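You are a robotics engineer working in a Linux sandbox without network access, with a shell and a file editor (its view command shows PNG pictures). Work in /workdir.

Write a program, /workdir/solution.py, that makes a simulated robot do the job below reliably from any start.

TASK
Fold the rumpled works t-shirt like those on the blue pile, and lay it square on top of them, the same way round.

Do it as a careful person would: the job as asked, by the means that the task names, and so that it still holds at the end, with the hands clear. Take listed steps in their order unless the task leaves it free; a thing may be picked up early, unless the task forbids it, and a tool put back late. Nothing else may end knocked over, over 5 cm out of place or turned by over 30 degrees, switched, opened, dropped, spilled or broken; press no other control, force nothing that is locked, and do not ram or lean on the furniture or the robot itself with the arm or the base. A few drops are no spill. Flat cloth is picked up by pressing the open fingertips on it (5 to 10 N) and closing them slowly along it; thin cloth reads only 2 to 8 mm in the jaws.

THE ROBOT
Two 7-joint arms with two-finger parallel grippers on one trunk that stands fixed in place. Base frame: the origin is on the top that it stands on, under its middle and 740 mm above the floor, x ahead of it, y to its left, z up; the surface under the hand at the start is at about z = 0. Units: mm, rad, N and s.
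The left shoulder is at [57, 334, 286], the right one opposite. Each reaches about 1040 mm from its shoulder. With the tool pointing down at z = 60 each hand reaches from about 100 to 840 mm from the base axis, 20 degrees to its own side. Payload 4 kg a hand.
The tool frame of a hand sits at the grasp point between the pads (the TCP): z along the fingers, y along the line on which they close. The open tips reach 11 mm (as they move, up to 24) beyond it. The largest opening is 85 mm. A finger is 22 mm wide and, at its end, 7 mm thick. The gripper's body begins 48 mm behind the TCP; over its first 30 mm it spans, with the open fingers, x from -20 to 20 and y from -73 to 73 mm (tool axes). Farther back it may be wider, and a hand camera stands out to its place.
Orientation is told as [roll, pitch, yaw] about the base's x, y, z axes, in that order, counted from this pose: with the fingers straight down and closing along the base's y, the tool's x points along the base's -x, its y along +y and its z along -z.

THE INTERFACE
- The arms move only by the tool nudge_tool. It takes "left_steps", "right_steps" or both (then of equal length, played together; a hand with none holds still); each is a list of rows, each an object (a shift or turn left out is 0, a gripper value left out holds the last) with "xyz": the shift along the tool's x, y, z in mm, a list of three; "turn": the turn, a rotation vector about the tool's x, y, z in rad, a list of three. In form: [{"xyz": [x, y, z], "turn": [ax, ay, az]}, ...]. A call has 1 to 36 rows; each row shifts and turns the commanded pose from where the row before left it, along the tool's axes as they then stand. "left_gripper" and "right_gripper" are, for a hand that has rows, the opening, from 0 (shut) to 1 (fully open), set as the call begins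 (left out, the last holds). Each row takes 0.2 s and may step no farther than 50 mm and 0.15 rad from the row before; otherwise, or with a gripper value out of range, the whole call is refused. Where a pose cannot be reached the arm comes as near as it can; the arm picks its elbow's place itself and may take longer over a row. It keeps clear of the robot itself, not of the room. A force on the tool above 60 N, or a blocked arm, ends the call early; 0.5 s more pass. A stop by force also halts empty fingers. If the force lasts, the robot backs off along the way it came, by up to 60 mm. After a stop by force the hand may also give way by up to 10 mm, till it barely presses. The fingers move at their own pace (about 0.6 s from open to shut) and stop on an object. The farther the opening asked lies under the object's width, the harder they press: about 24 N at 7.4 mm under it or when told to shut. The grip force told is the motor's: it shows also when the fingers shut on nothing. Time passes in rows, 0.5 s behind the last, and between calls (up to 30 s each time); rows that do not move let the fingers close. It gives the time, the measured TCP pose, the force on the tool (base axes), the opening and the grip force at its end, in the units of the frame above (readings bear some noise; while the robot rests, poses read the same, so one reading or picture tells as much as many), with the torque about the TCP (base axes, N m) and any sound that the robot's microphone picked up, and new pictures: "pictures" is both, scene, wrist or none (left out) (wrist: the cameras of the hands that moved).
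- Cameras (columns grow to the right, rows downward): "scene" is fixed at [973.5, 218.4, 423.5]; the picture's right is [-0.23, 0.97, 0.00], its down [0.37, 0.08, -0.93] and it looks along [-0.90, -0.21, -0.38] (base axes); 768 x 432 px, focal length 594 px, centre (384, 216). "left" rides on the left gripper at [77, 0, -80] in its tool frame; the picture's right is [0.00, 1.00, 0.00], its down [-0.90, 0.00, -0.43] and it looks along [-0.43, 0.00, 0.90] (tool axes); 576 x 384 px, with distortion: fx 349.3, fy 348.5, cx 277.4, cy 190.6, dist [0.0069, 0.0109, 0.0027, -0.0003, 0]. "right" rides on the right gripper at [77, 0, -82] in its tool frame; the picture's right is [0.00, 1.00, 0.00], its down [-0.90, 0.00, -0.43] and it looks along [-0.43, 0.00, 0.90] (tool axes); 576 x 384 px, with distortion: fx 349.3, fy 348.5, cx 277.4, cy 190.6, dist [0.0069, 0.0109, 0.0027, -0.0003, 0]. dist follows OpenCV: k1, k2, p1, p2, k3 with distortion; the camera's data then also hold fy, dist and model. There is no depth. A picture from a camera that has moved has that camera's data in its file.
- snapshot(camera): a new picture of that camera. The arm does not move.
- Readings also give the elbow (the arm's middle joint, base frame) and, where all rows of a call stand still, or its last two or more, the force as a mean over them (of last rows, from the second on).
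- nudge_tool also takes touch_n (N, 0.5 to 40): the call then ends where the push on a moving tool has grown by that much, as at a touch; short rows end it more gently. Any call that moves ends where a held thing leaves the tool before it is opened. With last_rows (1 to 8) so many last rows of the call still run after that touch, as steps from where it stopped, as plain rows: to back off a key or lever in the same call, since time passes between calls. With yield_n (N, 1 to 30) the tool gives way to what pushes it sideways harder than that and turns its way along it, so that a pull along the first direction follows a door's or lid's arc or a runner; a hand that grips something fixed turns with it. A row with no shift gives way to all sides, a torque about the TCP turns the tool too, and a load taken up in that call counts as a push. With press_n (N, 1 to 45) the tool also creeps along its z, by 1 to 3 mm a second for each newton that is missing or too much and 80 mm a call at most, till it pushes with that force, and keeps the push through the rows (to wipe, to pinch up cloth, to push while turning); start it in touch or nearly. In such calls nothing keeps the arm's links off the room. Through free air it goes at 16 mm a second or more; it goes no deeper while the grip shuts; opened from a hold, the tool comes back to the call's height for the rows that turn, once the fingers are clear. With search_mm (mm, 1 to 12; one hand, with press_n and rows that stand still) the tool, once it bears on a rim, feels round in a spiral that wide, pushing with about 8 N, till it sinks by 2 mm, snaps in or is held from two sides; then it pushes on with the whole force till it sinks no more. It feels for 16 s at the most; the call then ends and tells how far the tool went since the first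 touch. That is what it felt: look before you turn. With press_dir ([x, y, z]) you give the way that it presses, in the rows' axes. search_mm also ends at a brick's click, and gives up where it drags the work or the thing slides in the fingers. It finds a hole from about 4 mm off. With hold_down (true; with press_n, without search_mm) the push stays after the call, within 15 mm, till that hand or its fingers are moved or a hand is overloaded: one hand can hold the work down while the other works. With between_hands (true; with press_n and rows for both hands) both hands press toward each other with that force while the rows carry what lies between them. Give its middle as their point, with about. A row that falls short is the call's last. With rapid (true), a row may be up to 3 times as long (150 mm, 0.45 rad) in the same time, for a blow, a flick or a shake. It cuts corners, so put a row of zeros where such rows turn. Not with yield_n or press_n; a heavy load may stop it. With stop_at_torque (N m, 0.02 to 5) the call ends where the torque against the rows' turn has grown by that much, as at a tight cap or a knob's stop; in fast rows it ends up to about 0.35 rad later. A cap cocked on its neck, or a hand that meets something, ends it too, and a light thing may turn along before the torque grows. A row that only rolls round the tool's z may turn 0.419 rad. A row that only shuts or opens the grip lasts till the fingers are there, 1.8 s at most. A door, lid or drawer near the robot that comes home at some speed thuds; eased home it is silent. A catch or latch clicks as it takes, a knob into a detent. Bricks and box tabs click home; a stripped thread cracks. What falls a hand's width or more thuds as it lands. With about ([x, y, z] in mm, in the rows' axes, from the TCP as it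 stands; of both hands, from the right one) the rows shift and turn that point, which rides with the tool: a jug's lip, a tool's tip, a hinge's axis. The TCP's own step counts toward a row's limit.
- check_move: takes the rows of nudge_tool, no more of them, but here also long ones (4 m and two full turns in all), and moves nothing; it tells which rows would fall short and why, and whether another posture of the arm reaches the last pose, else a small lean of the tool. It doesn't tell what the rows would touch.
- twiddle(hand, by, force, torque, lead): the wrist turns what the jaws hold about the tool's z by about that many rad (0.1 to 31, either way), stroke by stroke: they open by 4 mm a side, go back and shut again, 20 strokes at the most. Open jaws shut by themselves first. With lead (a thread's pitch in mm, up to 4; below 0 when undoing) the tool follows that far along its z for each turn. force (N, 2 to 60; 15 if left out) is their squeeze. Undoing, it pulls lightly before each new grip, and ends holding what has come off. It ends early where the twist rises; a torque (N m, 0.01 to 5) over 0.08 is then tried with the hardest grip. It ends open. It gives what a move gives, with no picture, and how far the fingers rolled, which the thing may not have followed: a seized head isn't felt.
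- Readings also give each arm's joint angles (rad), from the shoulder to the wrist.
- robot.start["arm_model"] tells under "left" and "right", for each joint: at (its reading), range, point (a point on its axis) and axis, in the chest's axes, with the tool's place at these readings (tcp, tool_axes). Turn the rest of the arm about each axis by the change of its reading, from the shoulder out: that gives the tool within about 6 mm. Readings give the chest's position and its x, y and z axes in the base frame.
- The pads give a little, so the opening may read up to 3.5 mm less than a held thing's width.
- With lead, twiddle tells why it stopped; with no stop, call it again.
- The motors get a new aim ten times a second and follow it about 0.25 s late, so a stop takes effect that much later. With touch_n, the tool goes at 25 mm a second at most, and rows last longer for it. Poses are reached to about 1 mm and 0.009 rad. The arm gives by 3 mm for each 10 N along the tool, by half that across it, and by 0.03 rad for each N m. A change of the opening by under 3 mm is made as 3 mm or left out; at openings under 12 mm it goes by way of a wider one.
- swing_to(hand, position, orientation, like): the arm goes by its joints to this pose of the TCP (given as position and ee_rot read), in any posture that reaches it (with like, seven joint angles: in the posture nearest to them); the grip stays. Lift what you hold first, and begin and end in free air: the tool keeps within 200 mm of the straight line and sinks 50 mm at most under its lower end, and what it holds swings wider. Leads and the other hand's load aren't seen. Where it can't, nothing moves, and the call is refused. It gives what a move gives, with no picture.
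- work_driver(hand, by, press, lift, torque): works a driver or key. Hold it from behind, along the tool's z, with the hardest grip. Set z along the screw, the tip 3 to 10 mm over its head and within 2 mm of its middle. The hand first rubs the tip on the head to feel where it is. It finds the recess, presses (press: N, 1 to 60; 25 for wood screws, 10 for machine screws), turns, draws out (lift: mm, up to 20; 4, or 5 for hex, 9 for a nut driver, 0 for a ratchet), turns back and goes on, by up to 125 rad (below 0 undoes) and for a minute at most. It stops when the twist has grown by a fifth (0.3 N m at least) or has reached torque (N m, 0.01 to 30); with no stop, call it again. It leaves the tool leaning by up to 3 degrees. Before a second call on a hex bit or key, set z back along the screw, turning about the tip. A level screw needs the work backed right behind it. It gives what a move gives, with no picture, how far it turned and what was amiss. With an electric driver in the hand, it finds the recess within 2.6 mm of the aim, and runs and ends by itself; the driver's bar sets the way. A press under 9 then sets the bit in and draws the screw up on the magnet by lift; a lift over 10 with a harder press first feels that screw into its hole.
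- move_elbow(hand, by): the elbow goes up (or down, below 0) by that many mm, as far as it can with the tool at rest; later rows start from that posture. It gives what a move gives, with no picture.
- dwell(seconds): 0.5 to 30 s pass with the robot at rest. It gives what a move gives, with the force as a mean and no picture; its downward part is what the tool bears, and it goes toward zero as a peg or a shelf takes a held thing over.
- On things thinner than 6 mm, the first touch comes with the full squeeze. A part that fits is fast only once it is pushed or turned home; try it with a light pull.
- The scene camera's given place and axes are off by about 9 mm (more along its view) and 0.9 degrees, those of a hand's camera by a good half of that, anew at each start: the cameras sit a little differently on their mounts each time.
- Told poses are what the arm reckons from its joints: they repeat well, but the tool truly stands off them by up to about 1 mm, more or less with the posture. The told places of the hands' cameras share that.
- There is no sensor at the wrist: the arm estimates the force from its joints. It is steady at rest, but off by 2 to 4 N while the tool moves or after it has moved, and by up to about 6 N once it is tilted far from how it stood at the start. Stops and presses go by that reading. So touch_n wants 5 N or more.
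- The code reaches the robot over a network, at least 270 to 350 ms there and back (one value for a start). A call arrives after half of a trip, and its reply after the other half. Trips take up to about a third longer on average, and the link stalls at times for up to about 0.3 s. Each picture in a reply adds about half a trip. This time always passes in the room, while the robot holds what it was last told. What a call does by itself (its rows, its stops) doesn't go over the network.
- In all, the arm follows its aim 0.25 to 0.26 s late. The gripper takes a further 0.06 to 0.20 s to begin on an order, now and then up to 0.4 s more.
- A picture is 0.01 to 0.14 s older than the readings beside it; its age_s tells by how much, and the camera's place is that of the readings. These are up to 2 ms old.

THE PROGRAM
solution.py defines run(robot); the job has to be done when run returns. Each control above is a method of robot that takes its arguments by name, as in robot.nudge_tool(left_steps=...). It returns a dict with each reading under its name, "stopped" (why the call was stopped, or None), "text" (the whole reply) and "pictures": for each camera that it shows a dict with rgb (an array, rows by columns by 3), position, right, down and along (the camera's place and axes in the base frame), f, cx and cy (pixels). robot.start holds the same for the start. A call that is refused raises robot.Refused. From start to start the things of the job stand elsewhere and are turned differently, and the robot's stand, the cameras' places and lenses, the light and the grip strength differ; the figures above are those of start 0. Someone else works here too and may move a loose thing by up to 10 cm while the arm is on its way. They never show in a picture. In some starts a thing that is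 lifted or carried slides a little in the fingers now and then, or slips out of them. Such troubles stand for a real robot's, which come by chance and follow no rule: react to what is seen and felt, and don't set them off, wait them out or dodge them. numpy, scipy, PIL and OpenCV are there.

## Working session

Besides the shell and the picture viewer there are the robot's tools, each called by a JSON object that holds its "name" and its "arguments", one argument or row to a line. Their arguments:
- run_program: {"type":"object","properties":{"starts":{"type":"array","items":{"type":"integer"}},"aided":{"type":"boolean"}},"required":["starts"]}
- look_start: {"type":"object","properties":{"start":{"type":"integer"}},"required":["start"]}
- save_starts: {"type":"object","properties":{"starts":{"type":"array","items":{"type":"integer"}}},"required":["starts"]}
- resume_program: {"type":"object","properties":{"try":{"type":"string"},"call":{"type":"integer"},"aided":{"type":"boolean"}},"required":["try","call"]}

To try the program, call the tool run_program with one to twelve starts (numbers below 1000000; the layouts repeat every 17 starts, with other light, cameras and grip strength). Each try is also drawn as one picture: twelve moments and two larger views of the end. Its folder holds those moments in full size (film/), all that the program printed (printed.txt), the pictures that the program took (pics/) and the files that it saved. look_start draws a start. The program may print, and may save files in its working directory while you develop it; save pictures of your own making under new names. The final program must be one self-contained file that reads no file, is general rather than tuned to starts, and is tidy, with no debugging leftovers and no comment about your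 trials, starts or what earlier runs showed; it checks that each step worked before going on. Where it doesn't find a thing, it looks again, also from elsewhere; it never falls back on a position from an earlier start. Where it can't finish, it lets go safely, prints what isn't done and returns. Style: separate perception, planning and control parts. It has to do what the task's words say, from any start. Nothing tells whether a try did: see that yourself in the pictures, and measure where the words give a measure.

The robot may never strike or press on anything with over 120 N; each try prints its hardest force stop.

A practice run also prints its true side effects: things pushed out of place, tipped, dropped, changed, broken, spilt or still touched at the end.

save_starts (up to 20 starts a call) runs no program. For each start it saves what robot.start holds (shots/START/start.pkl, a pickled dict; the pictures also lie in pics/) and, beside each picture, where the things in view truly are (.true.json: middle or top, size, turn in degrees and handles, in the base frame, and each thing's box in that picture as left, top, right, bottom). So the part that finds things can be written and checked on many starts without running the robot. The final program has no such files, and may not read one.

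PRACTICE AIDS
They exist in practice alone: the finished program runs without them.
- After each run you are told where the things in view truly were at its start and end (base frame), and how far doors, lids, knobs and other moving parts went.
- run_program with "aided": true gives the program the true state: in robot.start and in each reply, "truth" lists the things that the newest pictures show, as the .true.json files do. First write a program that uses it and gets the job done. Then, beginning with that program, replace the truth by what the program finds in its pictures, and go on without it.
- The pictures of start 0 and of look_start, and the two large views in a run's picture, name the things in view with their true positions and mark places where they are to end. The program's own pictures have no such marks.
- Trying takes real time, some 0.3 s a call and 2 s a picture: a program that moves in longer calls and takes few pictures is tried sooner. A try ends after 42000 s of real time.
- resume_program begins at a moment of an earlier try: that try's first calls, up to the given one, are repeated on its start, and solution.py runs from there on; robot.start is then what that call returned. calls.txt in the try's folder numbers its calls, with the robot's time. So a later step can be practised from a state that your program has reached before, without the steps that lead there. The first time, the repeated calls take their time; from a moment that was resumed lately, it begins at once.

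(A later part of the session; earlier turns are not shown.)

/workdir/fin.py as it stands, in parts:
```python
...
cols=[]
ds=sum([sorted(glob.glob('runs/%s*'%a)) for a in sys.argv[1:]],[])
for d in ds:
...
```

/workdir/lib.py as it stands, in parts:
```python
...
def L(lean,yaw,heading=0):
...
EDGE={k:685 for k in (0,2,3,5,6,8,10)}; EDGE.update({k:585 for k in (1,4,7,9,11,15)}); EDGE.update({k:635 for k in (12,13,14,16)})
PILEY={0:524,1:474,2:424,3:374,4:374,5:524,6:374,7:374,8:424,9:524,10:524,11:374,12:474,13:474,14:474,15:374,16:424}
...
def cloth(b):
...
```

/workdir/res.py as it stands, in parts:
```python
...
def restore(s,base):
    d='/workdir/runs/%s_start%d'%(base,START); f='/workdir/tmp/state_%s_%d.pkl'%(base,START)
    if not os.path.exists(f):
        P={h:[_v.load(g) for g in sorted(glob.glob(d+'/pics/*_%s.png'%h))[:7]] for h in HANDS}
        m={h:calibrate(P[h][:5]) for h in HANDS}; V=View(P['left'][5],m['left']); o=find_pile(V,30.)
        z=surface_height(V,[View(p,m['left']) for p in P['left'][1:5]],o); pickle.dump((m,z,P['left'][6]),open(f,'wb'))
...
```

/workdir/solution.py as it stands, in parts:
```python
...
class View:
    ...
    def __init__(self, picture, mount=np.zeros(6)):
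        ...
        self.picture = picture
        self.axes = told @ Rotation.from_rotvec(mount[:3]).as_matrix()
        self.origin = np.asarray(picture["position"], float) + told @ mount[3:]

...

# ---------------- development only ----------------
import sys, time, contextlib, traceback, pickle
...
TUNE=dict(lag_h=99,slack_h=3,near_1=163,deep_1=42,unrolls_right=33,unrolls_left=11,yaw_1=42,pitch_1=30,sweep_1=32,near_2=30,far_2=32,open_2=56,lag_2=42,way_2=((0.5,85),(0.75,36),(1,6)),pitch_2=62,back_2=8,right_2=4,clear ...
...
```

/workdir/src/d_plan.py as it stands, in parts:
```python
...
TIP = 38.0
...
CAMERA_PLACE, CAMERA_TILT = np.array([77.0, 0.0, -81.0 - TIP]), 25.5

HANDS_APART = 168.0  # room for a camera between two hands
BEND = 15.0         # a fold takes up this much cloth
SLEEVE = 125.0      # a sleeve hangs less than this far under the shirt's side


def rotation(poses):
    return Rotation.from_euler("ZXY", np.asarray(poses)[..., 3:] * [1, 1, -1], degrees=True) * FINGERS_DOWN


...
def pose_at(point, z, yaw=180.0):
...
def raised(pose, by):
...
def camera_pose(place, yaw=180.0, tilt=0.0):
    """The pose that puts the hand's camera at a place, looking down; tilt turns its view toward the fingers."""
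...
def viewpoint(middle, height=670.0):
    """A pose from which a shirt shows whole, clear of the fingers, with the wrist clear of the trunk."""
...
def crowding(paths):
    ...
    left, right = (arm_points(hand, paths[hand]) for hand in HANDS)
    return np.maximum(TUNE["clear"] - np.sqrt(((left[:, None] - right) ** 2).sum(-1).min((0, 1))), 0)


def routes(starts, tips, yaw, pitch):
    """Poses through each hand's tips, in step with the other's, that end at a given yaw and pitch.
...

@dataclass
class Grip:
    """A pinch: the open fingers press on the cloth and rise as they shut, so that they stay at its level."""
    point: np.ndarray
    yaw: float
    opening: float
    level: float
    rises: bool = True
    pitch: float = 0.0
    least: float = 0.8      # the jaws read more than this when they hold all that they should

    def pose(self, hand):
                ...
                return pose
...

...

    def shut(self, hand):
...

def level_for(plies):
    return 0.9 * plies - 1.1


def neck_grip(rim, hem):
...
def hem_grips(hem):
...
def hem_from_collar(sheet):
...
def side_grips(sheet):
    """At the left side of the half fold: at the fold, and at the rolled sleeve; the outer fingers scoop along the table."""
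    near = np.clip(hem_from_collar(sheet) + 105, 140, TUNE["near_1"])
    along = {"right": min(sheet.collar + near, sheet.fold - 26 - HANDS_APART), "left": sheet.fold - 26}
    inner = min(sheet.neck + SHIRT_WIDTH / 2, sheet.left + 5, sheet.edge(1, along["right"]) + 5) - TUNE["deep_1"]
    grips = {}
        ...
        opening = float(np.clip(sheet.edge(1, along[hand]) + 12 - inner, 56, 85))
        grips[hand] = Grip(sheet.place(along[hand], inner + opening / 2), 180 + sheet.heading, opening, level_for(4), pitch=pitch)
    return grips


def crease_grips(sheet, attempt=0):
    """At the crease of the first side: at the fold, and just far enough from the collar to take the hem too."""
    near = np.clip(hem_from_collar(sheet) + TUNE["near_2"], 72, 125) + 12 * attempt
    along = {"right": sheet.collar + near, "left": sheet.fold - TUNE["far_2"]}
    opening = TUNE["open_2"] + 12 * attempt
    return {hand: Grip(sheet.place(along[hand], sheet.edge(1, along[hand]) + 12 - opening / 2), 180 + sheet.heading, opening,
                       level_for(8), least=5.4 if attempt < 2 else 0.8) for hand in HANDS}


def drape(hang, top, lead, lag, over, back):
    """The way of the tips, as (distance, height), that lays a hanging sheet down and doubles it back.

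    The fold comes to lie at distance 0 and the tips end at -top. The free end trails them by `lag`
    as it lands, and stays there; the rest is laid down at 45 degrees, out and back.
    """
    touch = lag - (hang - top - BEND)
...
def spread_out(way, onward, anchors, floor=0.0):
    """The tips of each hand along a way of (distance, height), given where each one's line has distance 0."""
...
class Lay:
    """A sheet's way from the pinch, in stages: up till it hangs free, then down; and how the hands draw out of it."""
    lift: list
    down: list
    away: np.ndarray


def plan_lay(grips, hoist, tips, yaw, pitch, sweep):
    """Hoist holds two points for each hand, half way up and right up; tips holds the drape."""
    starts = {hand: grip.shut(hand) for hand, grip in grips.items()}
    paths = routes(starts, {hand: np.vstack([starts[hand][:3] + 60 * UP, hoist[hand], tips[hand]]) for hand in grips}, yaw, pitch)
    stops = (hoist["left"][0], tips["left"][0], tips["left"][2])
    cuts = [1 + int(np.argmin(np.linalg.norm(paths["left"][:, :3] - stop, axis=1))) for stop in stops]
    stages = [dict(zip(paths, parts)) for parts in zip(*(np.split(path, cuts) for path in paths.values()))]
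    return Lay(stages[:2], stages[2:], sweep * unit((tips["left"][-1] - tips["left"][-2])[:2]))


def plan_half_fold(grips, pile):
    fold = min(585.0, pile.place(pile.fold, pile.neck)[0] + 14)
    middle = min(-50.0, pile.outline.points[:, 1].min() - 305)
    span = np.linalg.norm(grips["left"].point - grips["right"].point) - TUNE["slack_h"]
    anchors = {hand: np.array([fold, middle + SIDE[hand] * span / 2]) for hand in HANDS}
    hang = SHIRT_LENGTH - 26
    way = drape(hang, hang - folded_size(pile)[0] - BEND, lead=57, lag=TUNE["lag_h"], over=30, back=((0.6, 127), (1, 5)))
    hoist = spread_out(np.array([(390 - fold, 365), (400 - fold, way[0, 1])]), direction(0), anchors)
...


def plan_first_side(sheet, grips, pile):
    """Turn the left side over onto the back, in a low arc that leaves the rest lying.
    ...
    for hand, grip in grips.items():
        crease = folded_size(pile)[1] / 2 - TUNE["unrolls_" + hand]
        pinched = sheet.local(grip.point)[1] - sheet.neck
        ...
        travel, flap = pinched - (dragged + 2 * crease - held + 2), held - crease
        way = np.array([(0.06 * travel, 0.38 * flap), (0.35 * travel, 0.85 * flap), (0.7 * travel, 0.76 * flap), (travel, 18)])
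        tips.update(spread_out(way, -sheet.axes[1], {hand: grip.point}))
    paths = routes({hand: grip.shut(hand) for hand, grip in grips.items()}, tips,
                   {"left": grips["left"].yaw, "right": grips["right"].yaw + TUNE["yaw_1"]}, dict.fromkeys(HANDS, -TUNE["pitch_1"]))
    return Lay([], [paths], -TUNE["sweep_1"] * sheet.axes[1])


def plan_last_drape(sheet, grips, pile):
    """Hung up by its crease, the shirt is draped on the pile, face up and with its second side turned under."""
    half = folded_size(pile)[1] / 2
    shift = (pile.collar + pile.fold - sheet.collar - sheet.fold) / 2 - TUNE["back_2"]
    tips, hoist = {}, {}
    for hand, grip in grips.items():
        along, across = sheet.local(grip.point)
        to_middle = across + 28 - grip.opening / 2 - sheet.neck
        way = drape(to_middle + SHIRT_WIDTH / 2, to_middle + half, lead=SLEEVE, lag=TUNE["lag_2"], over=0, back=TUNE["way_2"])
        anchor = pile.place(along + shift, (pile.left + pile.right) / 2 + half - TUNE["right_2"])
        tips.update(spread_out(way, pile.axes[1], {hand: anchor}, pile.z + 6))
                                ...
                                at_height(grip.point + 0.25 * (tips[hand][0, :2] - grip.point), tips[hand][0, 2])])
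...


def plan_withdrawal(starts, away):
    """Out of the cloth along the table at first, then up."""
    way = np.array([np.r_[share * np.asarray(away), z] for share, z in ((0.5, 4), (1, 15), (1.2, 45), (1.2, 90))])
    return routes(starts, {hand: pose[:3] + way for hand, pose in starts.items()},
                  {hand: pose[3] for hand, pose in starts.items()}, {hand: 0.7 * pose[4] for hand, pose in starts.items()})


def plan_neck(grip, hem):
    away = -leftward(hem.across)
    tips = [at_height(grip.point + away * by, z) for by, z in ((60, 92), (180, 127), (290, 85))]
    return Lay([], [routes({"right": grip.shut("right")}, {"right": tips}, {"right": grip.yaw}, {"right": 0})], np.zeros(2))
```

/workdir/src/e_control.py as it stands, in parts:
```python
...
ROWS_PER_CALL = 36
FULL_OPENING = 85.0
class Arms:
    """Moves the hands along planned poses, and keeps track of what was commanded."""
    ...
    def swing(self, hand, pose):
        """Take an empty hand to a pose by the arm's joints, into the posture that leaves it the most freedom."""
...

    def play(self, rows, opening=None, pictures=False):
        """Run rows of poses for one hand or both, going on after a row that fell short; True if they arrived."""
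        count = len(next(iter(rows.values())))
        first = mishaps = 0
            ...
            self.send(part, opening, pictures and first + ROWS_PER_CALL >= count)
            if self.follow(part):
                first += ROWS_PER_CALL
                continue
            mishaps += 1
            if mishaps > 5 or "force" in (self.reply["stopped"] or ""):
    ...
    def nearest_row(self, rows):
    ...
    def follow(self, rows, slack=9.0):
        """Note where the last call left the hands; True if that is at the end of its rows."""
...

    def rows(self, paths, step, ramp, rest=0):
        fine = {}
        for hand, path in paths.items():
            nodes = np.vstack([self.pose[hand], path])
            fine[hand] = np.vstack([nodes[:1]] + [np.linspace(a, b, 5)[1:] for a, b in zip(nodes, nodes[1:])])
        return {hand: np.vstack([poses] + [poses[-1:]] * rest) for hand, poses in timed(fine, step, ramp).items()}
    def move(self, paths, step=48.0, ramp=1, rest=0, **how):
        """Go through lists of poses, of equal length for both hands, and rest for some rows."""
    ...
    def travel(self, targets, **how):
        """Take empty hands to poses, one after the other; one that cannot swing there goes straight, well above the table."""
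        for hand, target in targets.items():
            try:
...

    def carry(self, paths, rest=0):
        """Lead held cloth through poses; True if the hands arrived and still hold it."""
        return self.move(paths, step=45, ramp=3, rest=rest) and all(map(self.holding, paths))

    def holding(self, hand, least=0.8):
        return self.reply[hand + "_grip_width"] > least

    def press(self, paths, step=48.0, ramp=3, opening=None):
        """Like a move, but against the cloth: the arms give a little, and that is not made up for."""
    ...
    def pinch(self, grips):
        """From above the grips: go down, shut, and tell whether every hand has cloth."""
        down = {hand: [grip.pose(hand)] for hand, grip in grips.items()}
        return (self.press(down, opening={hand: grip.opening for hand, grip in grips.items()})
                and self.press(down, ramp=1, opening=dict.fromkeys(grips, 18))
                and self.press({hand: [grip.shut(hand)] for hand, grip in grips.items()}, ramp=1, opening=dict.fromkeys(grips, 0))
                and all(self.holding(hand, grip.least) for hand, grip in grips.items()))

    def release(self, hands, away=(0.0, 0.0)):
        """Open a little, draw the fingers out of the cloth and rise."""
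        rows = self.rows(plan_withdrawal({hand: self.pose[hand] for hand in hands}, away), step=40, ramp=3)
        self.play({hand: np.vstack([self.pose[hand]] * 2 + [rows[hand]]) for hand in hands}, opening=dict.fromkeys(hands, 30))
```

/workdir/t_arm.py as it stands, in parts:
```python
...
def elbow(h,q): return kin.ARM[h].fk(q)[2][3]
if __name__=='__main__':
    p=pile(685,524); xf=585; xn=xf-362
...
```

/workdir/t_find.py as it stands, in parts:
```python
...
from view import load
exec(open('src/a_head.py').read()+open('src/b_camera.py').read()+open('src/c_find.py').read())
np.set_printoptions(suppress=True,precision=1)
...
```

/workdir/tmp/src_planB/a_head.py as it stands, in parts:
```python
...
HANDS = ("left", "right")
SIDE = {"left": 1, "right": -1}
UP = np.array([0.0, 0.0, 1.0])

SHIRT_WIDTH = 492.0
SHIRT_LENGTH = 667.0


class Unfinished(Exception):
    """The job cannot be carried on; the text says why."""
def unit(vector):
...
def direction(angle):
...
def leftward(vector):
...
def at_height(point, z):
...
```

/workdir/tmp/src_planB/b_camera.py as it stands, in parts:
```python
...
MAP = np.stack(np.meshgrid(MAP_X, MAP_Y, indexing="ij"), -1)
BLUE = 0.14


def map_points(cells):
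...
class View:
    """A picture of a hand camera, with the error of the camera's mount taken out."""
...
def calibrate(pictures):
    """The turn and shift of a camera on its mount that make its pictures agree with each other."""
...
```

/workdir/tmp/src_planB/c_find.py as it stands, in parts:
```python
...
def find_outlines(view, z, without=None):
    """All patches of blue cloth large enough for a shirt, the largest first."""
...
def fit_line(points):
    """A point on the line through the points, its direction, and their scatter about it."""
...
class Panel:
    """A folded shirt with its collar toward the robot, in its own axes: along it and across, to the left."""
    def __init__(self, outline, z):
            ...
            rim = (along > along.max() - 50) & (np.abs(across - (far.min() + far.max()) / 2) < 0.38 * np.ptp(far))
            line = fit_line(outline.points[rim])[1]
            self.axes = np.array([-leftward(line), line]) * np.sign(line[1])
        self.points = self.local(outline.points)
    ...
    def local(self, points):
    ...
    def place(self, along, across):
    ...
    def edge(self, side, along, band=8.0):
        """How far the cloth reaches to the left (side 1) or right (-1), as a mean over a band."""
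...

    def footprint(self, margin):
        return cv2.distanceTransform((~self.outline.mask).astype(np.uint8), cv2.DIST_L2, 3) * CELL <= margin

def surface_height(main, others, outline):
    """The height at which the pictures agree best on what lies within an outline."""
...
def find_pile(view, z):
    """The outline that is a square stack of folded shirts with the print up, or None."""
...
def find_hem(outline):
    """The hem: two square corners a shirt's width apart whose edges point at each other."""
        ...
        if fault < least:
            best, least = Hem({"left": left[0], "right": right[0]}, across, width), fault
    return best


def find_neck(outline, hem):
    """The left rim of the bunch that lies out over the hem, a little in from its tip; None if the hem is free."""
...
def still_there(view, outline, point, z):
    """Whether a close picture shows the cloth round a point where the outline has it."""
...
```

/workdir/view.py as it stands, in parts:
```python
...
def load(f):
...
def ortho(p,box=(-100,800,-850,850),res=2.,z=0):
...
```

View /workdir/tmp/m.png

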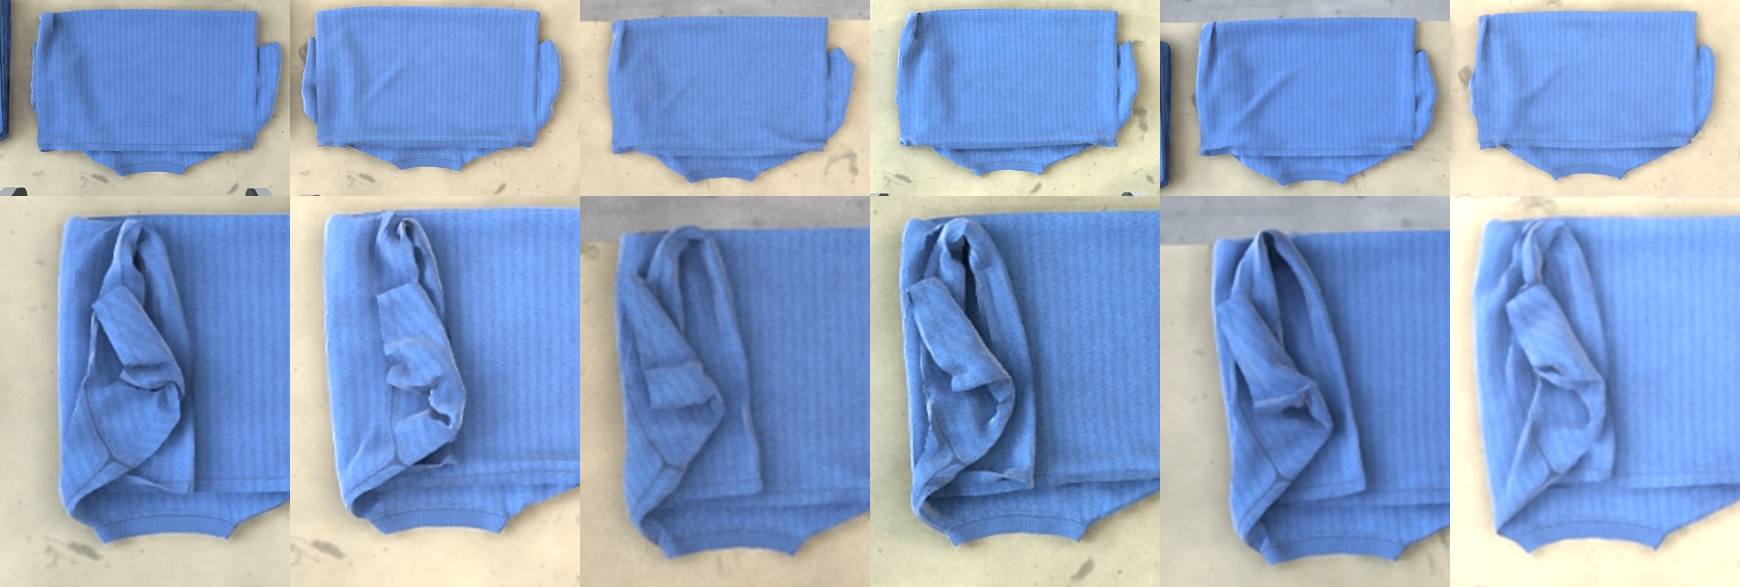

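```bash
cd /workdir && cp -r src src_037 && python3 --version && python3 - <<'EOF'
def edit(p,pairs):
    s=open(p).read()
    for a,b in pairs:
        assert s.count(a)==1,(p,a,s.count(a))
        s=s.replace(a,b)
    open(p,'w').write(s)

s=open('src/a_head.py').read()
s='''"""Fold the rumpled t-shirt like those on the blue pile and lay it square on top of them.

1. The bunched neck is lifted off the hem.
2. The shirt is hung up by the corners of its hem and draped into a half fold, face down.
3. Its left side is turned over onto its back.
4. Hung up by that crease, it is draped on the pile, which brings the face up and turns
   the other side under.

The hand cameras check each step before the next. Base frame throughout; mm, degrees, N and s.
"""
'''+s.split('"""\n',1)[1]
open('src/a_head.py','w').write(s)
edit('src/a_head.py',[('''SHIRT_WIDTH = 492.0
SHIRT_LENGTH = 667.0
''','''SHIRT_WIDTH = 492.0     # a works t-shirt spread flat, without its sleeves
SHIRT_LENGTH = 667.0
EDGE_TOLERANCE = 25.0
STICKS_OUT = 15.0
''')])

edit('src/c_find.py',[
('''            line = fit_line(outline.points[rim])[1]
''','''            if rim.sum() < 10:
                raise Unfinished("the shirt shows no straight fold")
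            line = fit_line(outline.points[rim])[1]
'''),
('''    def footprint(self, margin):
''','''    def reach(self, side):
        """How far the cloth reaches to one side of the neck, at places from the shoulder to the fold."""
        return np.array([side * (self.edge(side, along) - self.neck)
                         for along in np.arange(self.collar + 90, self.fold - 25, 20)])

    def footprint(self, margin):
'''),
('''@dataclass
class Hem:
    corners: dict           # hand -> the corner on its side
    across: np.ndarray      # from the right corner to the left one
    width: float
''','''def find_sheet(outline, pile):
    """The shirt folded in half, as long as those on the pile and with its right side lying flat."""
    sheet = Panel(outline, SHEET_HEIGHT)
    if abs(sheet.length - pile.length - 5) > EDGE_TOLERANCE + 2 or abs(sheet.heading) > 12:
        raise Unfinished("the half fold is not square or not as long as the pile")
    if abs(sheet.neck - sheet.right - SHIRT_WIDTH / 2) > 45:
        raise Unfinished("the right side of the half fold does not lie flat")
    return sheet


def side_is_open(sheet):
    return sheet.reach(1)[1:].min() > SHIRT_WIDTH / 2 - 45


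def side_is_turned(sheet, pile):
    return np.abs(sheet.reach(1) - (pile.width / 2 - 20)).max() < 40


def find_flaws(view, pile):
    """What is amiss with the shirt on top, told from the pile as it was before; None if the stack isn't seen whole."""
    outlines = [o for o in find_outlines(view, pile.z + 18) if (o.mask & pile.outline.mask).any()]
    if not outlines or not outlines[0].whole:
        return None
    stack = outlines[0]
    along, across = pile.local(stack.points).T
    middle = (pile.left + pile.right) / 2
    flaws = []
    if stack.logo is None or abs(pile.local(stack.logo)[1] - middle) > EDGE_TOLERANCE:
        flaws.append("its front does not show in the middle on top")
    if pile.collar - along.min() > EDGE_TOLERANCE:
        flaws.append("its collar hangs over the pile")
    body = along > pile.collar + 50
    rims = {"left": (across - pile.left)[body], "right": (pile.right - across)[body], "far": along - pile.fold}
    for name, beyond in rims.items():
        if beyond.max() > EDGE_TOLERANCE:
            flaws.append(f"its {name} edge hangs over the pile by {beyond.max():.0f} mm")
        elif beyond.max() > -20 and beyond.max() - np.median(beyond[beyond > -20]) > STICKS_OUT:
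            flaws.append(f"cloth sticks out of its {name} edge")
    return flaws


@dataclass
class Hem:
    corners: dict           # hand -> the corner on its side
    across: np.ndarray      # from the right corner to the left one
'''),
('''Hem({"left": left[0], "right": right[0]}, across, width), fault
    return best
''','''Hem({"left": left[0], "right": right[0]}, across), fault
    if best is None:
        raise Unfinished("the corners of the hem do not show")
    return best
'''),
])
edit('src/b_camera.py',[('''BLUE = 0.14
''','''BLUE = 0.14
HEM_HEIGHT, SHEET_HEIGHT, BUNCH_HEIGHT, PILE_HEIGHT = 3.0, 10.0, 25.0, 30.0     # of their outlines, roughly
''')])

edit('src/d_plan.py',[
('''HANDS_APART = 168.0  # room for a camera between two hands
BEND = 15.0         # a fold takes up this much cloth
SLEEVE = 125.0      # a sleeve hangs less than this far under the shirt's side
''','''HANDS_APART = 168.0     # room for a camera between two hands
ARMS_APART = 175.0      # room between the middles of their links
BEND = 15.0             # a fold takes up this much cloth
SLEEVE = 125.0          # a sleeve hangs less than this far under the shirt's side
UNROLLS = {"left": 11.0, "right": 33.0}     # a crease that has been hung up comes to lie this much farther out
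EMPTY = 0.8             # jaws that read less than this have shut on nothing
ALL_LAYERS = 5.4        # jaws that read more than this have the inner layers of a crease too
'''),
('TUNE["clear"]','ARMS_APART'),
('''    least: float = 0.8      # the jaws read more than this when they hold all that they should
''','''    least: float = EMPTY    # the jaws read more than this when they hold all that they should
'''),
('''def level_for(plies):
''','''def level_for(plies):
    """The height to send the fingertips to, so that they press on so many plies with 5 to 10 N."""
'''),
('''    """At the left side of the half fold: at the fold, and at the rolled sleeve; the outer fingers scoop along the table."""
    near = np.clip(hem_from_collar(sheet) + 105, 140, TUNE["near_1"])
''','''    """At the left side of the half fold, by the fold and by the sleeve; the outer fingers scoop along the table."""
    near = np.clip(hem_from_collar(sheet) + 105, 140, 163)
'''),
(' - TUNE["deep_1"]',' - 42'),
('''        grips[hand] = Grip(sheet.place(along[hand], inner + opening / 2), 180 + sheet.heading, opening, level_for(4), pitch=pitch)
''','''        point = sheet.place(along[hand], inner + opening / 2)
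        grips[hand] = Grip(point, 180 + sheet.heading, opening, level_for(4), pitch=pitch)
'''),
('''def crease_grips(sheet, attempt=0):
    """At the crease of the first side: at the fold, and just far enough from the collar to take the hem too."""
    near = np.clip(hem_from_collar(sheet) + TUNE["near_2"], 72, 125) + 12 * attempt
    along = {"right": sheet.collar + near, "left": sheet.fold - TUNE["far_2"]}
    opening = TUNE["open_2"] + 12 * attempt
    return {hand: Grip(sheet.place(along[hand], sheet.edge(1, along[hand]) + 12 - opening / 2), 180 + sheet.heading, opening,
                       level_for(8), least=5.4 if attempt < 2 else 0.8) for hand in HANDS}
''','''def crease_grips(sheet, deeper, least):
    """At the crease of the first side: by the fold, and just far enough from the collar to take the hem too."""
    near = np.clip(hem_from_collar(sheet) + 30, 72, 125) + deeper
    opening = 56 + deeper
    return {hand: Grip(sheet.place(along, sheet.edge(1, along) + 12 - opening / 2), 180 + sheet.heading, opening,
                       level_for(8), least=least)
            for hand, along in (("left", sheet.fold - 32), ("right", sheet.collar + near))}
'''),
('''    The fold comes to lie at distance 0 and the tips end at -top. The free end trails them by `lag`
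    as it lands, and stays there; the rest is laid down at 45 degrees, out and back.
''','''    The fold comes to lie at distance 0 and the tips end at -top. The free end, `hang` under them,
    comes in from `lead` before its place, trails them by `lag` as it lands, and stays there. The rest
    is laid down at 45 degrees, out to `over` at least, and `back` through (share of the top, height).
'''),
('''    lift: list
    down: list
    away: np.ndarray
''','''    lift: list
    down: list
    away: np.ndarray        # along the table
    rise: float = 0.0       # while they open, so that a lower finger stays off what lies under it
'''),
('''def plan_lay(grips, hoist, tips, yaw, pitch, sweep):
    """Hoist holds two points for each hand, half way up and right up; tips holds the drape."""
    starts = {hand: grip.shut(hand) for hand, grip in grips.items()}
    paths = routes(starts, {hand: np.vstack([starts[hand][:3] + 60 * UP, hoist[hand], tips[hand]]) for hand in grips}, yaw, pitch)
''','''def plan_lay(grips, hoist, tips, yaw, pitch, sweep, rise=0.0):
    """Hoist holds two points for each hand, half way up and right up; tips holds the drape."""
    starts = {hand: grip.shut(hand) for hand, grip in grips.items()}
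    ways = {hand: np.vstack([starts[hand][:3] + 60 * UP, hoist[hand], tips[hand]]) for hand in grips}
    paths = routes(starts, ways, yaw, dict.fromkeys(HANDS, pitch))
'''),
('''sweep * unit((tips["left"][-1] - tips["left"][-2])[:2]))''','''sweep * unit((tips["left"][-1] - tips["left"][-2])[:2]), rise)'''),
('''def plan_half_fold(grips, pile):
''','''def plan_neck(grip, hem):
    """Carry the bunched neck away from the hem, over the rest of the shirt."""
    away = -leftward(hem.across)
    tips = [at_height(grip.point + away * by, z) for by, z in ((60, 92), (180, 127), (290, 85))]
    path = routes({"right": grip.shut("right")}, {"right": tips}, {"right": grip.yaw}, {"right": 0})
    return Lay([], [path], np.zeros(2))


def plan_half_fold(grips, pile):
    """Hung up by its hem, the shirt is draped beside the pile: face down, and the hem brought back to the shoulders."""
'''),
(' - TUNE["slack_h"]',' - 3'),('TUNE["lag_h"]','99'),
('''    return plan_lay(grips, hoist, spread_out(way, direction(0), anchors), {"left": 90, "right": 270}, dict.fromkeys(HANDS, 0), sweep=8)
''','''    tips = spread_out(way, direction(0), anchors)
    return plan_lay(grips, hoist, tips, yaw={"left": 90, "right": 270}, pitch=0, sweep=8)
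'''),
('TUNE["unrolls_" + hand]','UNROLLS[hand]'),
('''        way = np.array([(0.06 * travel, 0.38 * flap), (0.35 * travel, 0.85 * flap), (0.7 * travel, 0.76 * flap), (travel, 18)])
''','''        way = np.vstack([np.array([(0.06, 0.38), (0.35, 0.85), (0.7, 0.76)]) * (travel, flap), (travel, 18)])
'''),
('''    paths = routes({hand: grip.shut(hand) for hand, grip in grips.items()}, tips,
                   {"left": grips["left"].yaw, "right": grips["right"].yaw + TUNE["yaw_1"]}, dict.fromkeys(HANDS, -TUNE["pitch_1"]))
    return Lay([], [paths], -TUNE["sweep_1"] * sheet.axes[1])
''','''    yaw = {"left": grips["left"].yaw, "right": grips["right"].yaw + 42}
    paths = routes({hand: grip.shut(hand) for hand, grip in grips.items()}, tips, yaw, dict.fromkeys(HANDS, -30))
    return Lay([], [paths], -32 * sheet.axes[1])
'''),
('''    """Hung up by its crease, the shirt is draped on the pile, face up and with its second side turned under."""
''','''    """Hung up by its crease, the shirt is draped on the pile, face up and with its second side turned under.

    The hands end low and nearly level, so that the crease is laid down flat instead of falling in a loop.
    """
'''),
(' - TUNE["back_2"]',' - 8'),
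('''        way = drape(to_middle + SHIRT_WIDTH / 2, to_middle + half, lead=SLEEVE, lag=TUNE["lag_2"], over=0, back=TUNE["way_2"])
''','''        way = drape(to_middle + SHIRT_WIDTH / 2, to_middle + half, lead=SLEEVE, lag=42, over=0,
                    back=((0.5, 85), (0.75, 36), (1, 9)))
'''),
(' - TUNE["right_2"]',' - 4'),
('''    return plan_lay(grips, hoist, tips, dict.fromkeys(HANDS, 180 + pile.heading), dict.fromkeys(HANDS, -TUNE["pitch_2"]), sweep=25)
''','''    return plan_lay(grips, hoist, tips, yaw=dict.fromkeys(HANDS, 180 + pile.heading), pitch=-62, sweep=25, rise=9)
'''),
('''    return routes(starts, {hand: pose[:3] + way for hand, pose in starts.items()},
                  {hand: pose[3] for hand, pose in starts.items()}, {hand: 0.7 * pose[4] for hand, pose in starts.items()})
''','''    return routes(starts, {hand: pose[:3] + way for hand, pose in starts.items()},
                  yaw={hand: pose[3] for hand, pose in starts.items()},
                  pitch={hand: 0.7 * pose[4] for hand, pose in starts.items()})
'''),
])
s=open('src/d_plan.py').read(); s=s[:s.rindex('def plan_neck(grip, hem):')].rstrip()+'\n'; open('src/d_plan.py','w').write(s)

edit('src/e_control.py',[
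('''    def play(self, rows, opening=None, pictures=False):
        """Run rows of poses for one hand or both, going on after a row that fell short; True if they arrived."""
''','''    def play(self, rows, opening=None, pictures=False, keeping=()):
        """Run rows of poses for one hand or both, going on after a row that fell short; True if they arrived.

        It gives up at a stop by force, and as soon as one of the hands in `keeping` has lost its cloth.
        """
'''),
('''            if self.follow(part):
                first += ROWS_PER_CALL
                continue
''','''            arrived = self.follow(part)
            if not all(map(self.holding, keeping)):
                return False
            if arrived:
                first += ROWS_PER_CALL
                continue
'''),
('''    def rows(self, paths, step, ramp, rest=0):
        fine = {}
        for hand, path in paths.items():
            nodes = np.vstack([self.pose[hand], path])
''','''    def rows(self, paths, step, ramp, rest=0, starts=None):
        fine = {}
        for hand, path in paths.items():
            nodes = np.vstack([(starts or self.pose)[hand], path])
'''),
('''        """Take empty hands to poses, one after the other; one that cannot swing there goes straight, well above the table."""
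''','''        """Take empty hands to poses, one after the other; one that cannot swing there goes straight and high."""
'''),
('''    def carry(self, paths, rest=0):
        """Lead held cloth through poses; True if the hands arrived and still hold it."""
        return self.move(paths, step=45, ramp=3, rest=rest) and all(map(self.holding, paths))

    def holding(self, hand, least=0.8):
        return self.reply[hand + "_grip_width"] > least
''','''    def carry(self, paths, **how):
        """Lead held cloth through poses, easing in and out so that it swings little."""
        return self.move(paths, step=45, ramp=3, **how)

    def holding(self, hand, least=EMPTY):
        return least < self.reply[hand + "_grip_width"] < 25
'''),
('''        return (self.press(down, opening={hand: grip.opening for hand, grip in grips.items()})
                and self.press(down, ramp=1, opening=dict.fromkeys(grips, 18))
                and self.press({hand: [grip.shut(hand)] for hand, grip in grips.items()}, ramp=1, opening=dict.fromkeys(grips, 0))
''','''        shut = {hand: [grip.shut(hand)] for hand, grip in grips.items()}
        return (self.press(down, opening={hand: grip.opening for hand, grip in grips.items()})
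                and self.press(down, ramp=1, opening=dict.fromkeys(grips, 18))
                and self.press(shut, ramp=1, opening=dict.fromkeys(grips, 0))
'''),
('''    def release(self, hands, away=(0.0, 0.0)):
        """Open a little, draw the fingers out of the cloth and rise."""
        rows = self.rows(plan_withdrawal({hand: self.pose[hand] for hand in hands}, away), step=40, ramp=3)
        self.play({hand: np.vstack([self.pose[hand]] * 2 + [rows[hand]]) for hand in hands}, opening=dict.fromkeys(hands, 30))
''','''    def release(self, hands, away=(0.0, 0.0), rise=0.0):
        """Open a little, draw the fingers out of the cloth and go up."""
        opened = {hand: raised(self.pose[hand], rise) for hand in hands}
        rows = self.rows(plan_withdrawal(opened, away), step=40, ramp=3, starts=opened)
        self.play({hand: np.vstack([opened[hand]] * 2 + [rows[hand]]) for hand in hands}, opening=dict.fromkeys(hands, 30))

    def let_go(self):
        """Put down what is still held, and leave the hands open and clear of everything."""
        held = [hand for hand in self.pose if self.holding(hand)]
        if held:
            self.carry({hand: [raised(self.pose[hand], min(0, 80 - self.pose[hand][2]))] for hand in held})
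            self.release(held)
        if self.pose:
            clear = {hand: [raised(pose, max(0, 200 - pose[2]))] for hand, pose in self.pose.items()}
            self.move(clear, opening=dict.fromkeys(clear, FULL_OPENING))
'''),
])
EOF
cat > src/f_job.py <<'EOF'

# ======================================================================================
# The job
# ======================================================================================

ATTEMPTS = 3
OPEN = dict.fromkeys(HANDS, FULL_OPENING)
SURVEY_Y = {"left": 360.0, "right": -80.0}
SURVEY = ((400, 470, 270, 0), (540, 470, 180, CAMERA_TILT), (400, 470, 90, 0), (340, 685, 180, 0))  # x, z, yaw, tilt
SEARCH = {"left": ((430, 450), (430, 600), (520, 300), (330, 300)),     # places to look at on each hand's side
          "right": ((400, 0), (400, -200), (520, -80), (330, -80))}
ASIDE = ((0, 0), (0, 0), (50, -60), (-30, 60))      # shifts of the camera, look after look


class Job:
    def __init__(self, robot):
        self.arms = Arms(robot)
        self.mount = {}
        self.pile = None
        self.shirt_middle = np.array(SEARCH["right"][0], float)

    def view(self, hand):
        return View(self.arms.reply["pictures"][hand], self.mount[hand])

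    def survey(self):
        """Look round with both hands, set their cameras right and find the pile."""
        pictures = {hand: [self.arms.reply["pictures"][hand]] for hand in HANDS}
        for hand in HANDS:
            self.arms.swing(hand, pose_at([400, 330 * SIDE[hand]], 400 - TIP))
        for x, z, yaw, tilt in SURVEY:
            poses = {hand: [camera_pose(np.array([x, SURVEY_Y[hand], z]), yaw, tilt)] for hand in HANDS}
            self.arms.move(poses, rest=1, opening=OPEN, pictures=True)
            for hand in HANDS:
                pictures[hand].append(self.arms.reply["pictures"][hand])
        self.mount = {hand: calibrate(pictures[hand]) for hand in HANDS}
        outline = find_pile(self.view("left"), PILE_HEIGHT)
        for elsewhere in SEARCH["left"]:
            self.arms.travel({"left": viewpoint(elsewhere if outline is None else outline.middle)}, pictures=True)
            outline = find_pile(self.view("left"), PILE_HEIGHT)
            if outline is not None and outline.whole:
                others = [View(picture, self.mount["left"]) for picture in pictures["left"][1:]]
                z = surface_height(self.view("left"), others, outline)
                self.pile = Panel(find_pile(self.view("left"), z) or outline, z)
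                return
        raise Unfinished("the pile of folded shirts was not found")

    def cloth_on_table(self, z):
        outlines = find_outlines(self.view("right"), z, without=self.pile.footprint(12))
        return outlines[0] if outlines else None

    def seek(self, z, make_out):
        """Look at the shirt, also from elsewhere, till it can be made out; the pile is measured anew meanwhile."""
        trouble = Unfinished("the shirt was not found")
        for aside, elsewhere in zip(ASIDE, SEARCH["right"][1:] + SEARCH["right"][:1]):
            above = {"left": viewpoint(self.pile.outline.middle), "right": viewpoint(self.shirt_middle + aside)}
            self.arms.travel(above, opening=OPEN, pictures=True)
            pile = find_pile(self.view("left"), self.pile.z)
            if pile is not None and pile.whole:
                self.pile = Panel(pile, self.pile.z)
            outline = self.cloth_on_table(z)
            if outline is None:
                self.shirt_middle = np.array(elsewhere, float)
                continue
            self.shirt_middle = (outline.points.min(0) + outline.points.max(0)) / 2
            if outline.whole or aside == ASIDE[-1]:
                try:
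                    return make_out(outline)
                except Unfinished as failure:
                    trouble = failure
        raise trouble

    def seek_sheet(self):
        return self.seek(SHEET_HEIGHT, lambda outline: find_sheet(outline, self.pile))

    def take(self, grips, outline, z, height=100):
        """Pinch the cloth; False, with the hands open, if it has been moved or a hand came up empty."""
        above = {hand: grips[hand].above(hand, height) for hand in reversed(HANDS) if hand in grips}
        self.arms.travel(above, opening=dict.fromkeys(grips, FULL_OPENING), pictures=True)
        if not all(still_there(self.view(hand), outline, grip.point, z) for hand, grip in grips.items()):
            return False
        if self.arms.pinch(grips):
            return True
        self.arms.release(grips)
        return False

    def lay(self, lay):
        """Hang the pinched sheet up and lay it down; False if a hand lost it on the way up and it was put back."""
        hands = list(lay.down[0])
        back = {hand: raised(self.arms.pose[hand], 15)[None] for hand in hands}
        for stage in lay.lift:
            held = self.arms.carry(stage, rest=3 if stage is lay.lift[-1] else 0, keeping=hands)
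            done = 1 + self.arms.nearest_row(stage)
            back = {hand: np.vstack([stage[hand][:done][::-1], back[hand]]) for hand in hands}
            if not held:
                self.arms.carry(back)
                self.arms.release(hands)
                return False
        for stage in lay.down:
            if not self.arms.carry(stage):
                raise Unfinished("an arm was held up while it laid the shirt down")
        self.arms.release(hands, lay.away, lay.rise)
        return True

    def fold_in_half(self):
        """Free the hem, hang the shirt up by it and drape it; gives the half fold as it then lies."""
        for _ in range(2 * ATTEMPTS):
            outline, hem = self.seek(HEM_HEIGHT, lambda seen: (seen, find_hem(seen)))
            bunch = self.cloth_on_table(BUNCH_HEIGHT) or outline
            rim = find_neck(bunch, hem)
            if rim is not None:
                grips = neck_grip(rim, hem)
                lay = plan_neck(grips["right"], hem)
                if self.take(grips, bunch, BUNCH_HEIGHT, height=160):
                    self.lay(lay)
                continue
            grips = hem_grips(hem)
            lay = plan_half_fold(grips, self.pile)
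            if self.take(grips, outline, HEM_HEIGHT) and self.lay(lay):
                self.shirt_middle = np.mean([path[-1, :2] for path in lay.down[-1].values()], axis=0) + [100, 0]
                try:
                    return self.seek_sheet()
                except Unfinished as trouble:
                    print(f"Hanging the shirt up anew: {trouble}.")
        raise Unfinished("the shirt could not be folded in half")

    def fold_first_side(self, sheet):
        """Turn the left side over; gives the sheet as it then lies."""
        for _ in range(ATTEMPTS):
            if not side_is_open(sheet):
                break
            grips = side_grips(sheet)
            lay = plan_first_side(sheet, grips, self.pile)
            if self.take(grips, sheet.outline, sheet.z):
                self.lay(lay)
            sheet = self.seek_sheet()
            if side_is_turned(sheet, self.pile):
                return sheet
        raise Unfinished("the first side could not be turned over straight")

    def lay_on_pile(self, sheet):
        """Pinch the crease, deeper if its inner layers were missed, and drape the shirt on the pile."""
        for deeper, least in ((0, ALL_LAYERS), (12, ALL_LAYERS), (24, EMPTY), (24, EMPTY)):
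            grips = crease_grips(sheet, deeper, least)
            lay = plan_last_drape(sheet, grips, self.pile)
            if self.take(grips, sheet.outline, sheet.z) and self.lay(lay):
                return
            sheet = self.seek_sheet()
        raise Unfinished("the shirt could not be lifted onto the pile")

    def inspect(self):
        """See that the shirt has left the table and lies neatly on the pile."""
        for aside in ASIDE[1:]:
            above = {"right": viewpoint(self.shirt_middle), "left": viewpoint(self.pile.outline.middle + aside)}
            self.arms.travel(above, opening=OPEN, pictures=True)
            if self.cloth_on_table(SHEET_HEIGHT) is not None:
                raise Unfinished("the shirt lies beside the pile")
            flaws = find_flaws(self.view("left"), self.pile)
            if flaws:
                raise Unfinished("the shirt lies on the pile, but " + ", and ".join(flaws))
            if flaws is not None:
                return
        raise Unfinished("the shirt was laid on the pile, but could not be seen whole there")

    def do(self):
        self.survey()
        self.lay_on_pile(self.fold_first_side(self.fold_in_half()))
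        self.inspect()


def run(robot):
    job = Job(robot)
    try:
        job.do()
        print("Done: the shirt lies folded on the pile.")
    except (Unfinished, robot.Refused) as trouble:
        print(f"Not done: the shirt is not neatly folded on the pile; {trouble}.")
        job.arms.let_go()
EOF
./build.sh && grep -n "TUNE" solution.py; awk 'length>120{print FILENAME": "FNR": "length}' solution.py; python3 -m pyflakes solution.py 2>&1 | head; wc solution.py
```

```text
Python 3.13.15
solution.py: 441: 135
solution.py: 840: 123
python3.13: No module named pyflakes
 1028  6121 49790 solution.py
```

```bash
cd /workdir && sed -n '441p;840p' solution.py; grep -h "fold_in_half.take.pinch.press\[1\]" runs/0[23]*/log.txt | grep "w85" | grep -o "w[0-9.]*$" | sort -t w -k2 -n | awk -F w '$2<14' | tail -3
cat > ev.py <<'EOF'
# ev.py RUNPREFIX... : measure finished tries from their own pictures; draws tmp/m.png
import sys,glob,os,pickle,cv2,numpy as np,view,lib
from scipy.spatial.transform import Rotation
from concurrent.futures import ProcessPoolExecutor
src=open('/workdir/solution.py').read().split('# ---------------- development only')[0]
import types; S=types.ModuleType('S'); sys.modules['S']=S; exec(src,S.__dict__)
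def fix(p,m):
    told=np.array([p['right'],p['down'],p['along']]).T; A=told@Rotation.from_rotvec(m[:3]).as_matrix()
    return dict(p,right=A[:,0],down=A[:,1],along=A[:,2],position=p['position']+told@m[3:])
def one(d):
    k=int(d.split('start')[1]); lay=k%17
    P={h:[view.load(f) for f in sorted(glob.glob(d+'/pics/*_%s.png'%h))] for h in S.HANDS}
    f='tmp/cal_%s.pkl'%d[5:]
    if not os.path.exists(f): pickle.dump({h:S.calibrate(P[h][:5]) for h in S.HANDS},open(f,'wb'))
    M=pickle.load(open(f,'rb')); L=[p for p in P['left'] if p['position'][2]>600]; R=[p for p in P['right'] if p['position'][2]>600]
    V=S.View(L[1],M['left']); z=S.surface_height(V,[S.View(p,M['left']) for p in P['left'][1:5]],S.find_pile(V,30.))
    pile=S.Panel(S.find_pile(S.View(L[2],M['left']),z),z); out='%s z%d'%(d[5:],z); sheets=[]
    for p in R[1:]:
        o=S.find_outlines(S.View(p,M['right']),10.,without=pile.footprint(12))
        try: sh=S.find_sheet(o[0],pile)
        except (S.Unfinished,IndexError): continue
        r=sh.reach(1); sheets.append(p); out+=' | %s L%d %d..%d'%('open' if S.side_is_open(sh) else 'turned' if S.side_is_turned(sh,pile) else '???',sh.length,r.min(),r.max())
    V=S.View(L[-1],M['left']); o=S.find_outlines(V,z+18)[0]; o.whole=True; a,c=pile.local(o.points).T; b=a>pile.collar+50
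    def mm(v): return '%+d(%+d)'%(np.median(v[v>-20]),v.max())
    out+=' || L%s R%s far%s collar%+d logo%s %s'%(mm((c-pile.left)[b]),mm((pile.right-c)[b]),mm(a-pile.fold),pile.collar-a.min(),None if o.logo is None else np.round(pile.local(o.logo)-pile.local(pile.outline.logo)).astype(int),S.find_flaws(V,pile))
    E,PY=lib.EDGE[lay],lib.PILEY[lay]; box=(E-430,E+10,PY-180,PY+180); res=1.2
    im=view.ortho(fix(L[-1],M['left']),box,res,52); g=min(1.5,190/np.median(im[100:250,80:220,2])); im=np.clip(im*g,0,255).astype(np.uint8)
    c=np.array([pile.place(x,y) for x,y in ((pile.collar,pile.left),(pile.fold,pile.left),(pile.fold,pile.right),(pile.collar,pile.right))])
    cv2.polylines(im,[np.c_[(box[3]-c[:,1])/res,(box[1]-c[:,0])/res].round().astype(np.int32)],True,(255,0,0),1); cv2.putText(im,d[5:],(3,im.shape[0]-4),0,0.45,(255,0,0),1)
    fl=view.ortho(fix((sheets or R)[-1],M['right']),(200,630,-370,230),2.,12)
    return out,np.vstack([np.clip(fl*g,0,255).astype(np.uint8),im])
if __name__=='__main__':
    ds=sum([sorted(glob.glob('runs/%s*'%a)) for a in sys.argv[1:]],[])
    with ProcessPoolExecutor(6) as ex: res=list(ex.map(one,ds))
    for o,_ in res: print(o)
    ims=[i for _,i in res]
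    while len(ims)>6 and len(ims)%6: ims.append(ims[0]*0)
    cv2.imwrite('tmp/m.png',np.vstack([np.hstack(ims[i:i+6]) for i in range(0,len(ims),6)])[:,:,::-1])
EOF
time python3 ev.py 030 037
```

```text
    lean = np.arctan2(np.hypot(*wrist[:2]), wrist[2]) - np.arccos((span ** 2 + UPPER_ARM ** 2 - FOREARM ** 2) / (2 * span * UPPER_ARM))
        self.play({hand: np.vstack([opened[hand]] * 2 + [rows[hand]]) for hand in hands}, opening=dict.fromkeys(hands, 30))
w8.2
w8.4
w8.8
030_start23 z36 | open L350 224..237 | turned L351 108..129 || L+6(+9) R+10(+17) far-4(+0) collar+5 logo[-3 13] []
030_start24 z33 | open L358 231..244 | turned L360 113..126 || L+5(+7) R+14(+23) far-5(-2) collar+5 logo[-1  4] []
030_start35 z30 | open L367 220..242 | turned L367 121..137 || L+15(+16) R+18(+27) far-5(+0) collar+11 logo[-9  0] None
030_start39 z27 | open L366 227..246 | turned L367 119..125 || L+5(+7) R+19(+27) far+0(+5) collar+3 logo[-4  7] None
030_start46 z30 | open L364 225..240 | turned L365 118..132 || L+5(+7) R+4(+17) far-5(-1) collar+10 logo[-10  -2] None
030_start48 z30 | open L356 233..255 | turned L356 114..124 || L+10(+12) R+0(+11) far-5(-2) collar+5 logo[-4 11] []
037_start20 z36 | open L363 240..258 | turned L362 110..115 || L+3(+6) R-3(+5) far-4(-2) collar+5 logo[-5 -2] []
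037_start25 z39 | ??? L385 48..174 | open L357 244..278 | turned L358 115..124 || L+0(+1) R+2(+7) far-3(-1) collar+4 logo[-1 -8] []
037_start26 z30 | open L362 230..243 | turned L364 113..123 || L-3(+0) R+0(+4) far-3(-1) collar+8 logo[ -2 -10] []
037_start27 z30 | open L362 222..244 | turned L366 112..120 || L+2(+7) R-3(+3) far-5(-2) collar+7 logo[-6 -1] []
037_start32 z30 | open L364 234..247 | turned L369 108..127 || L-5(-2) R+5(+12) far-8(-4) collar+13 logo[-13 -10] []
037_start33 z30 | open L364 236..257 | turned L368 110..123 || L+0(+2) R+0(+3) far-2(+3) collar+6 logo[-8  3] []
real	0m24.386s
user	0m47.103s
sys	0m0.981s
```

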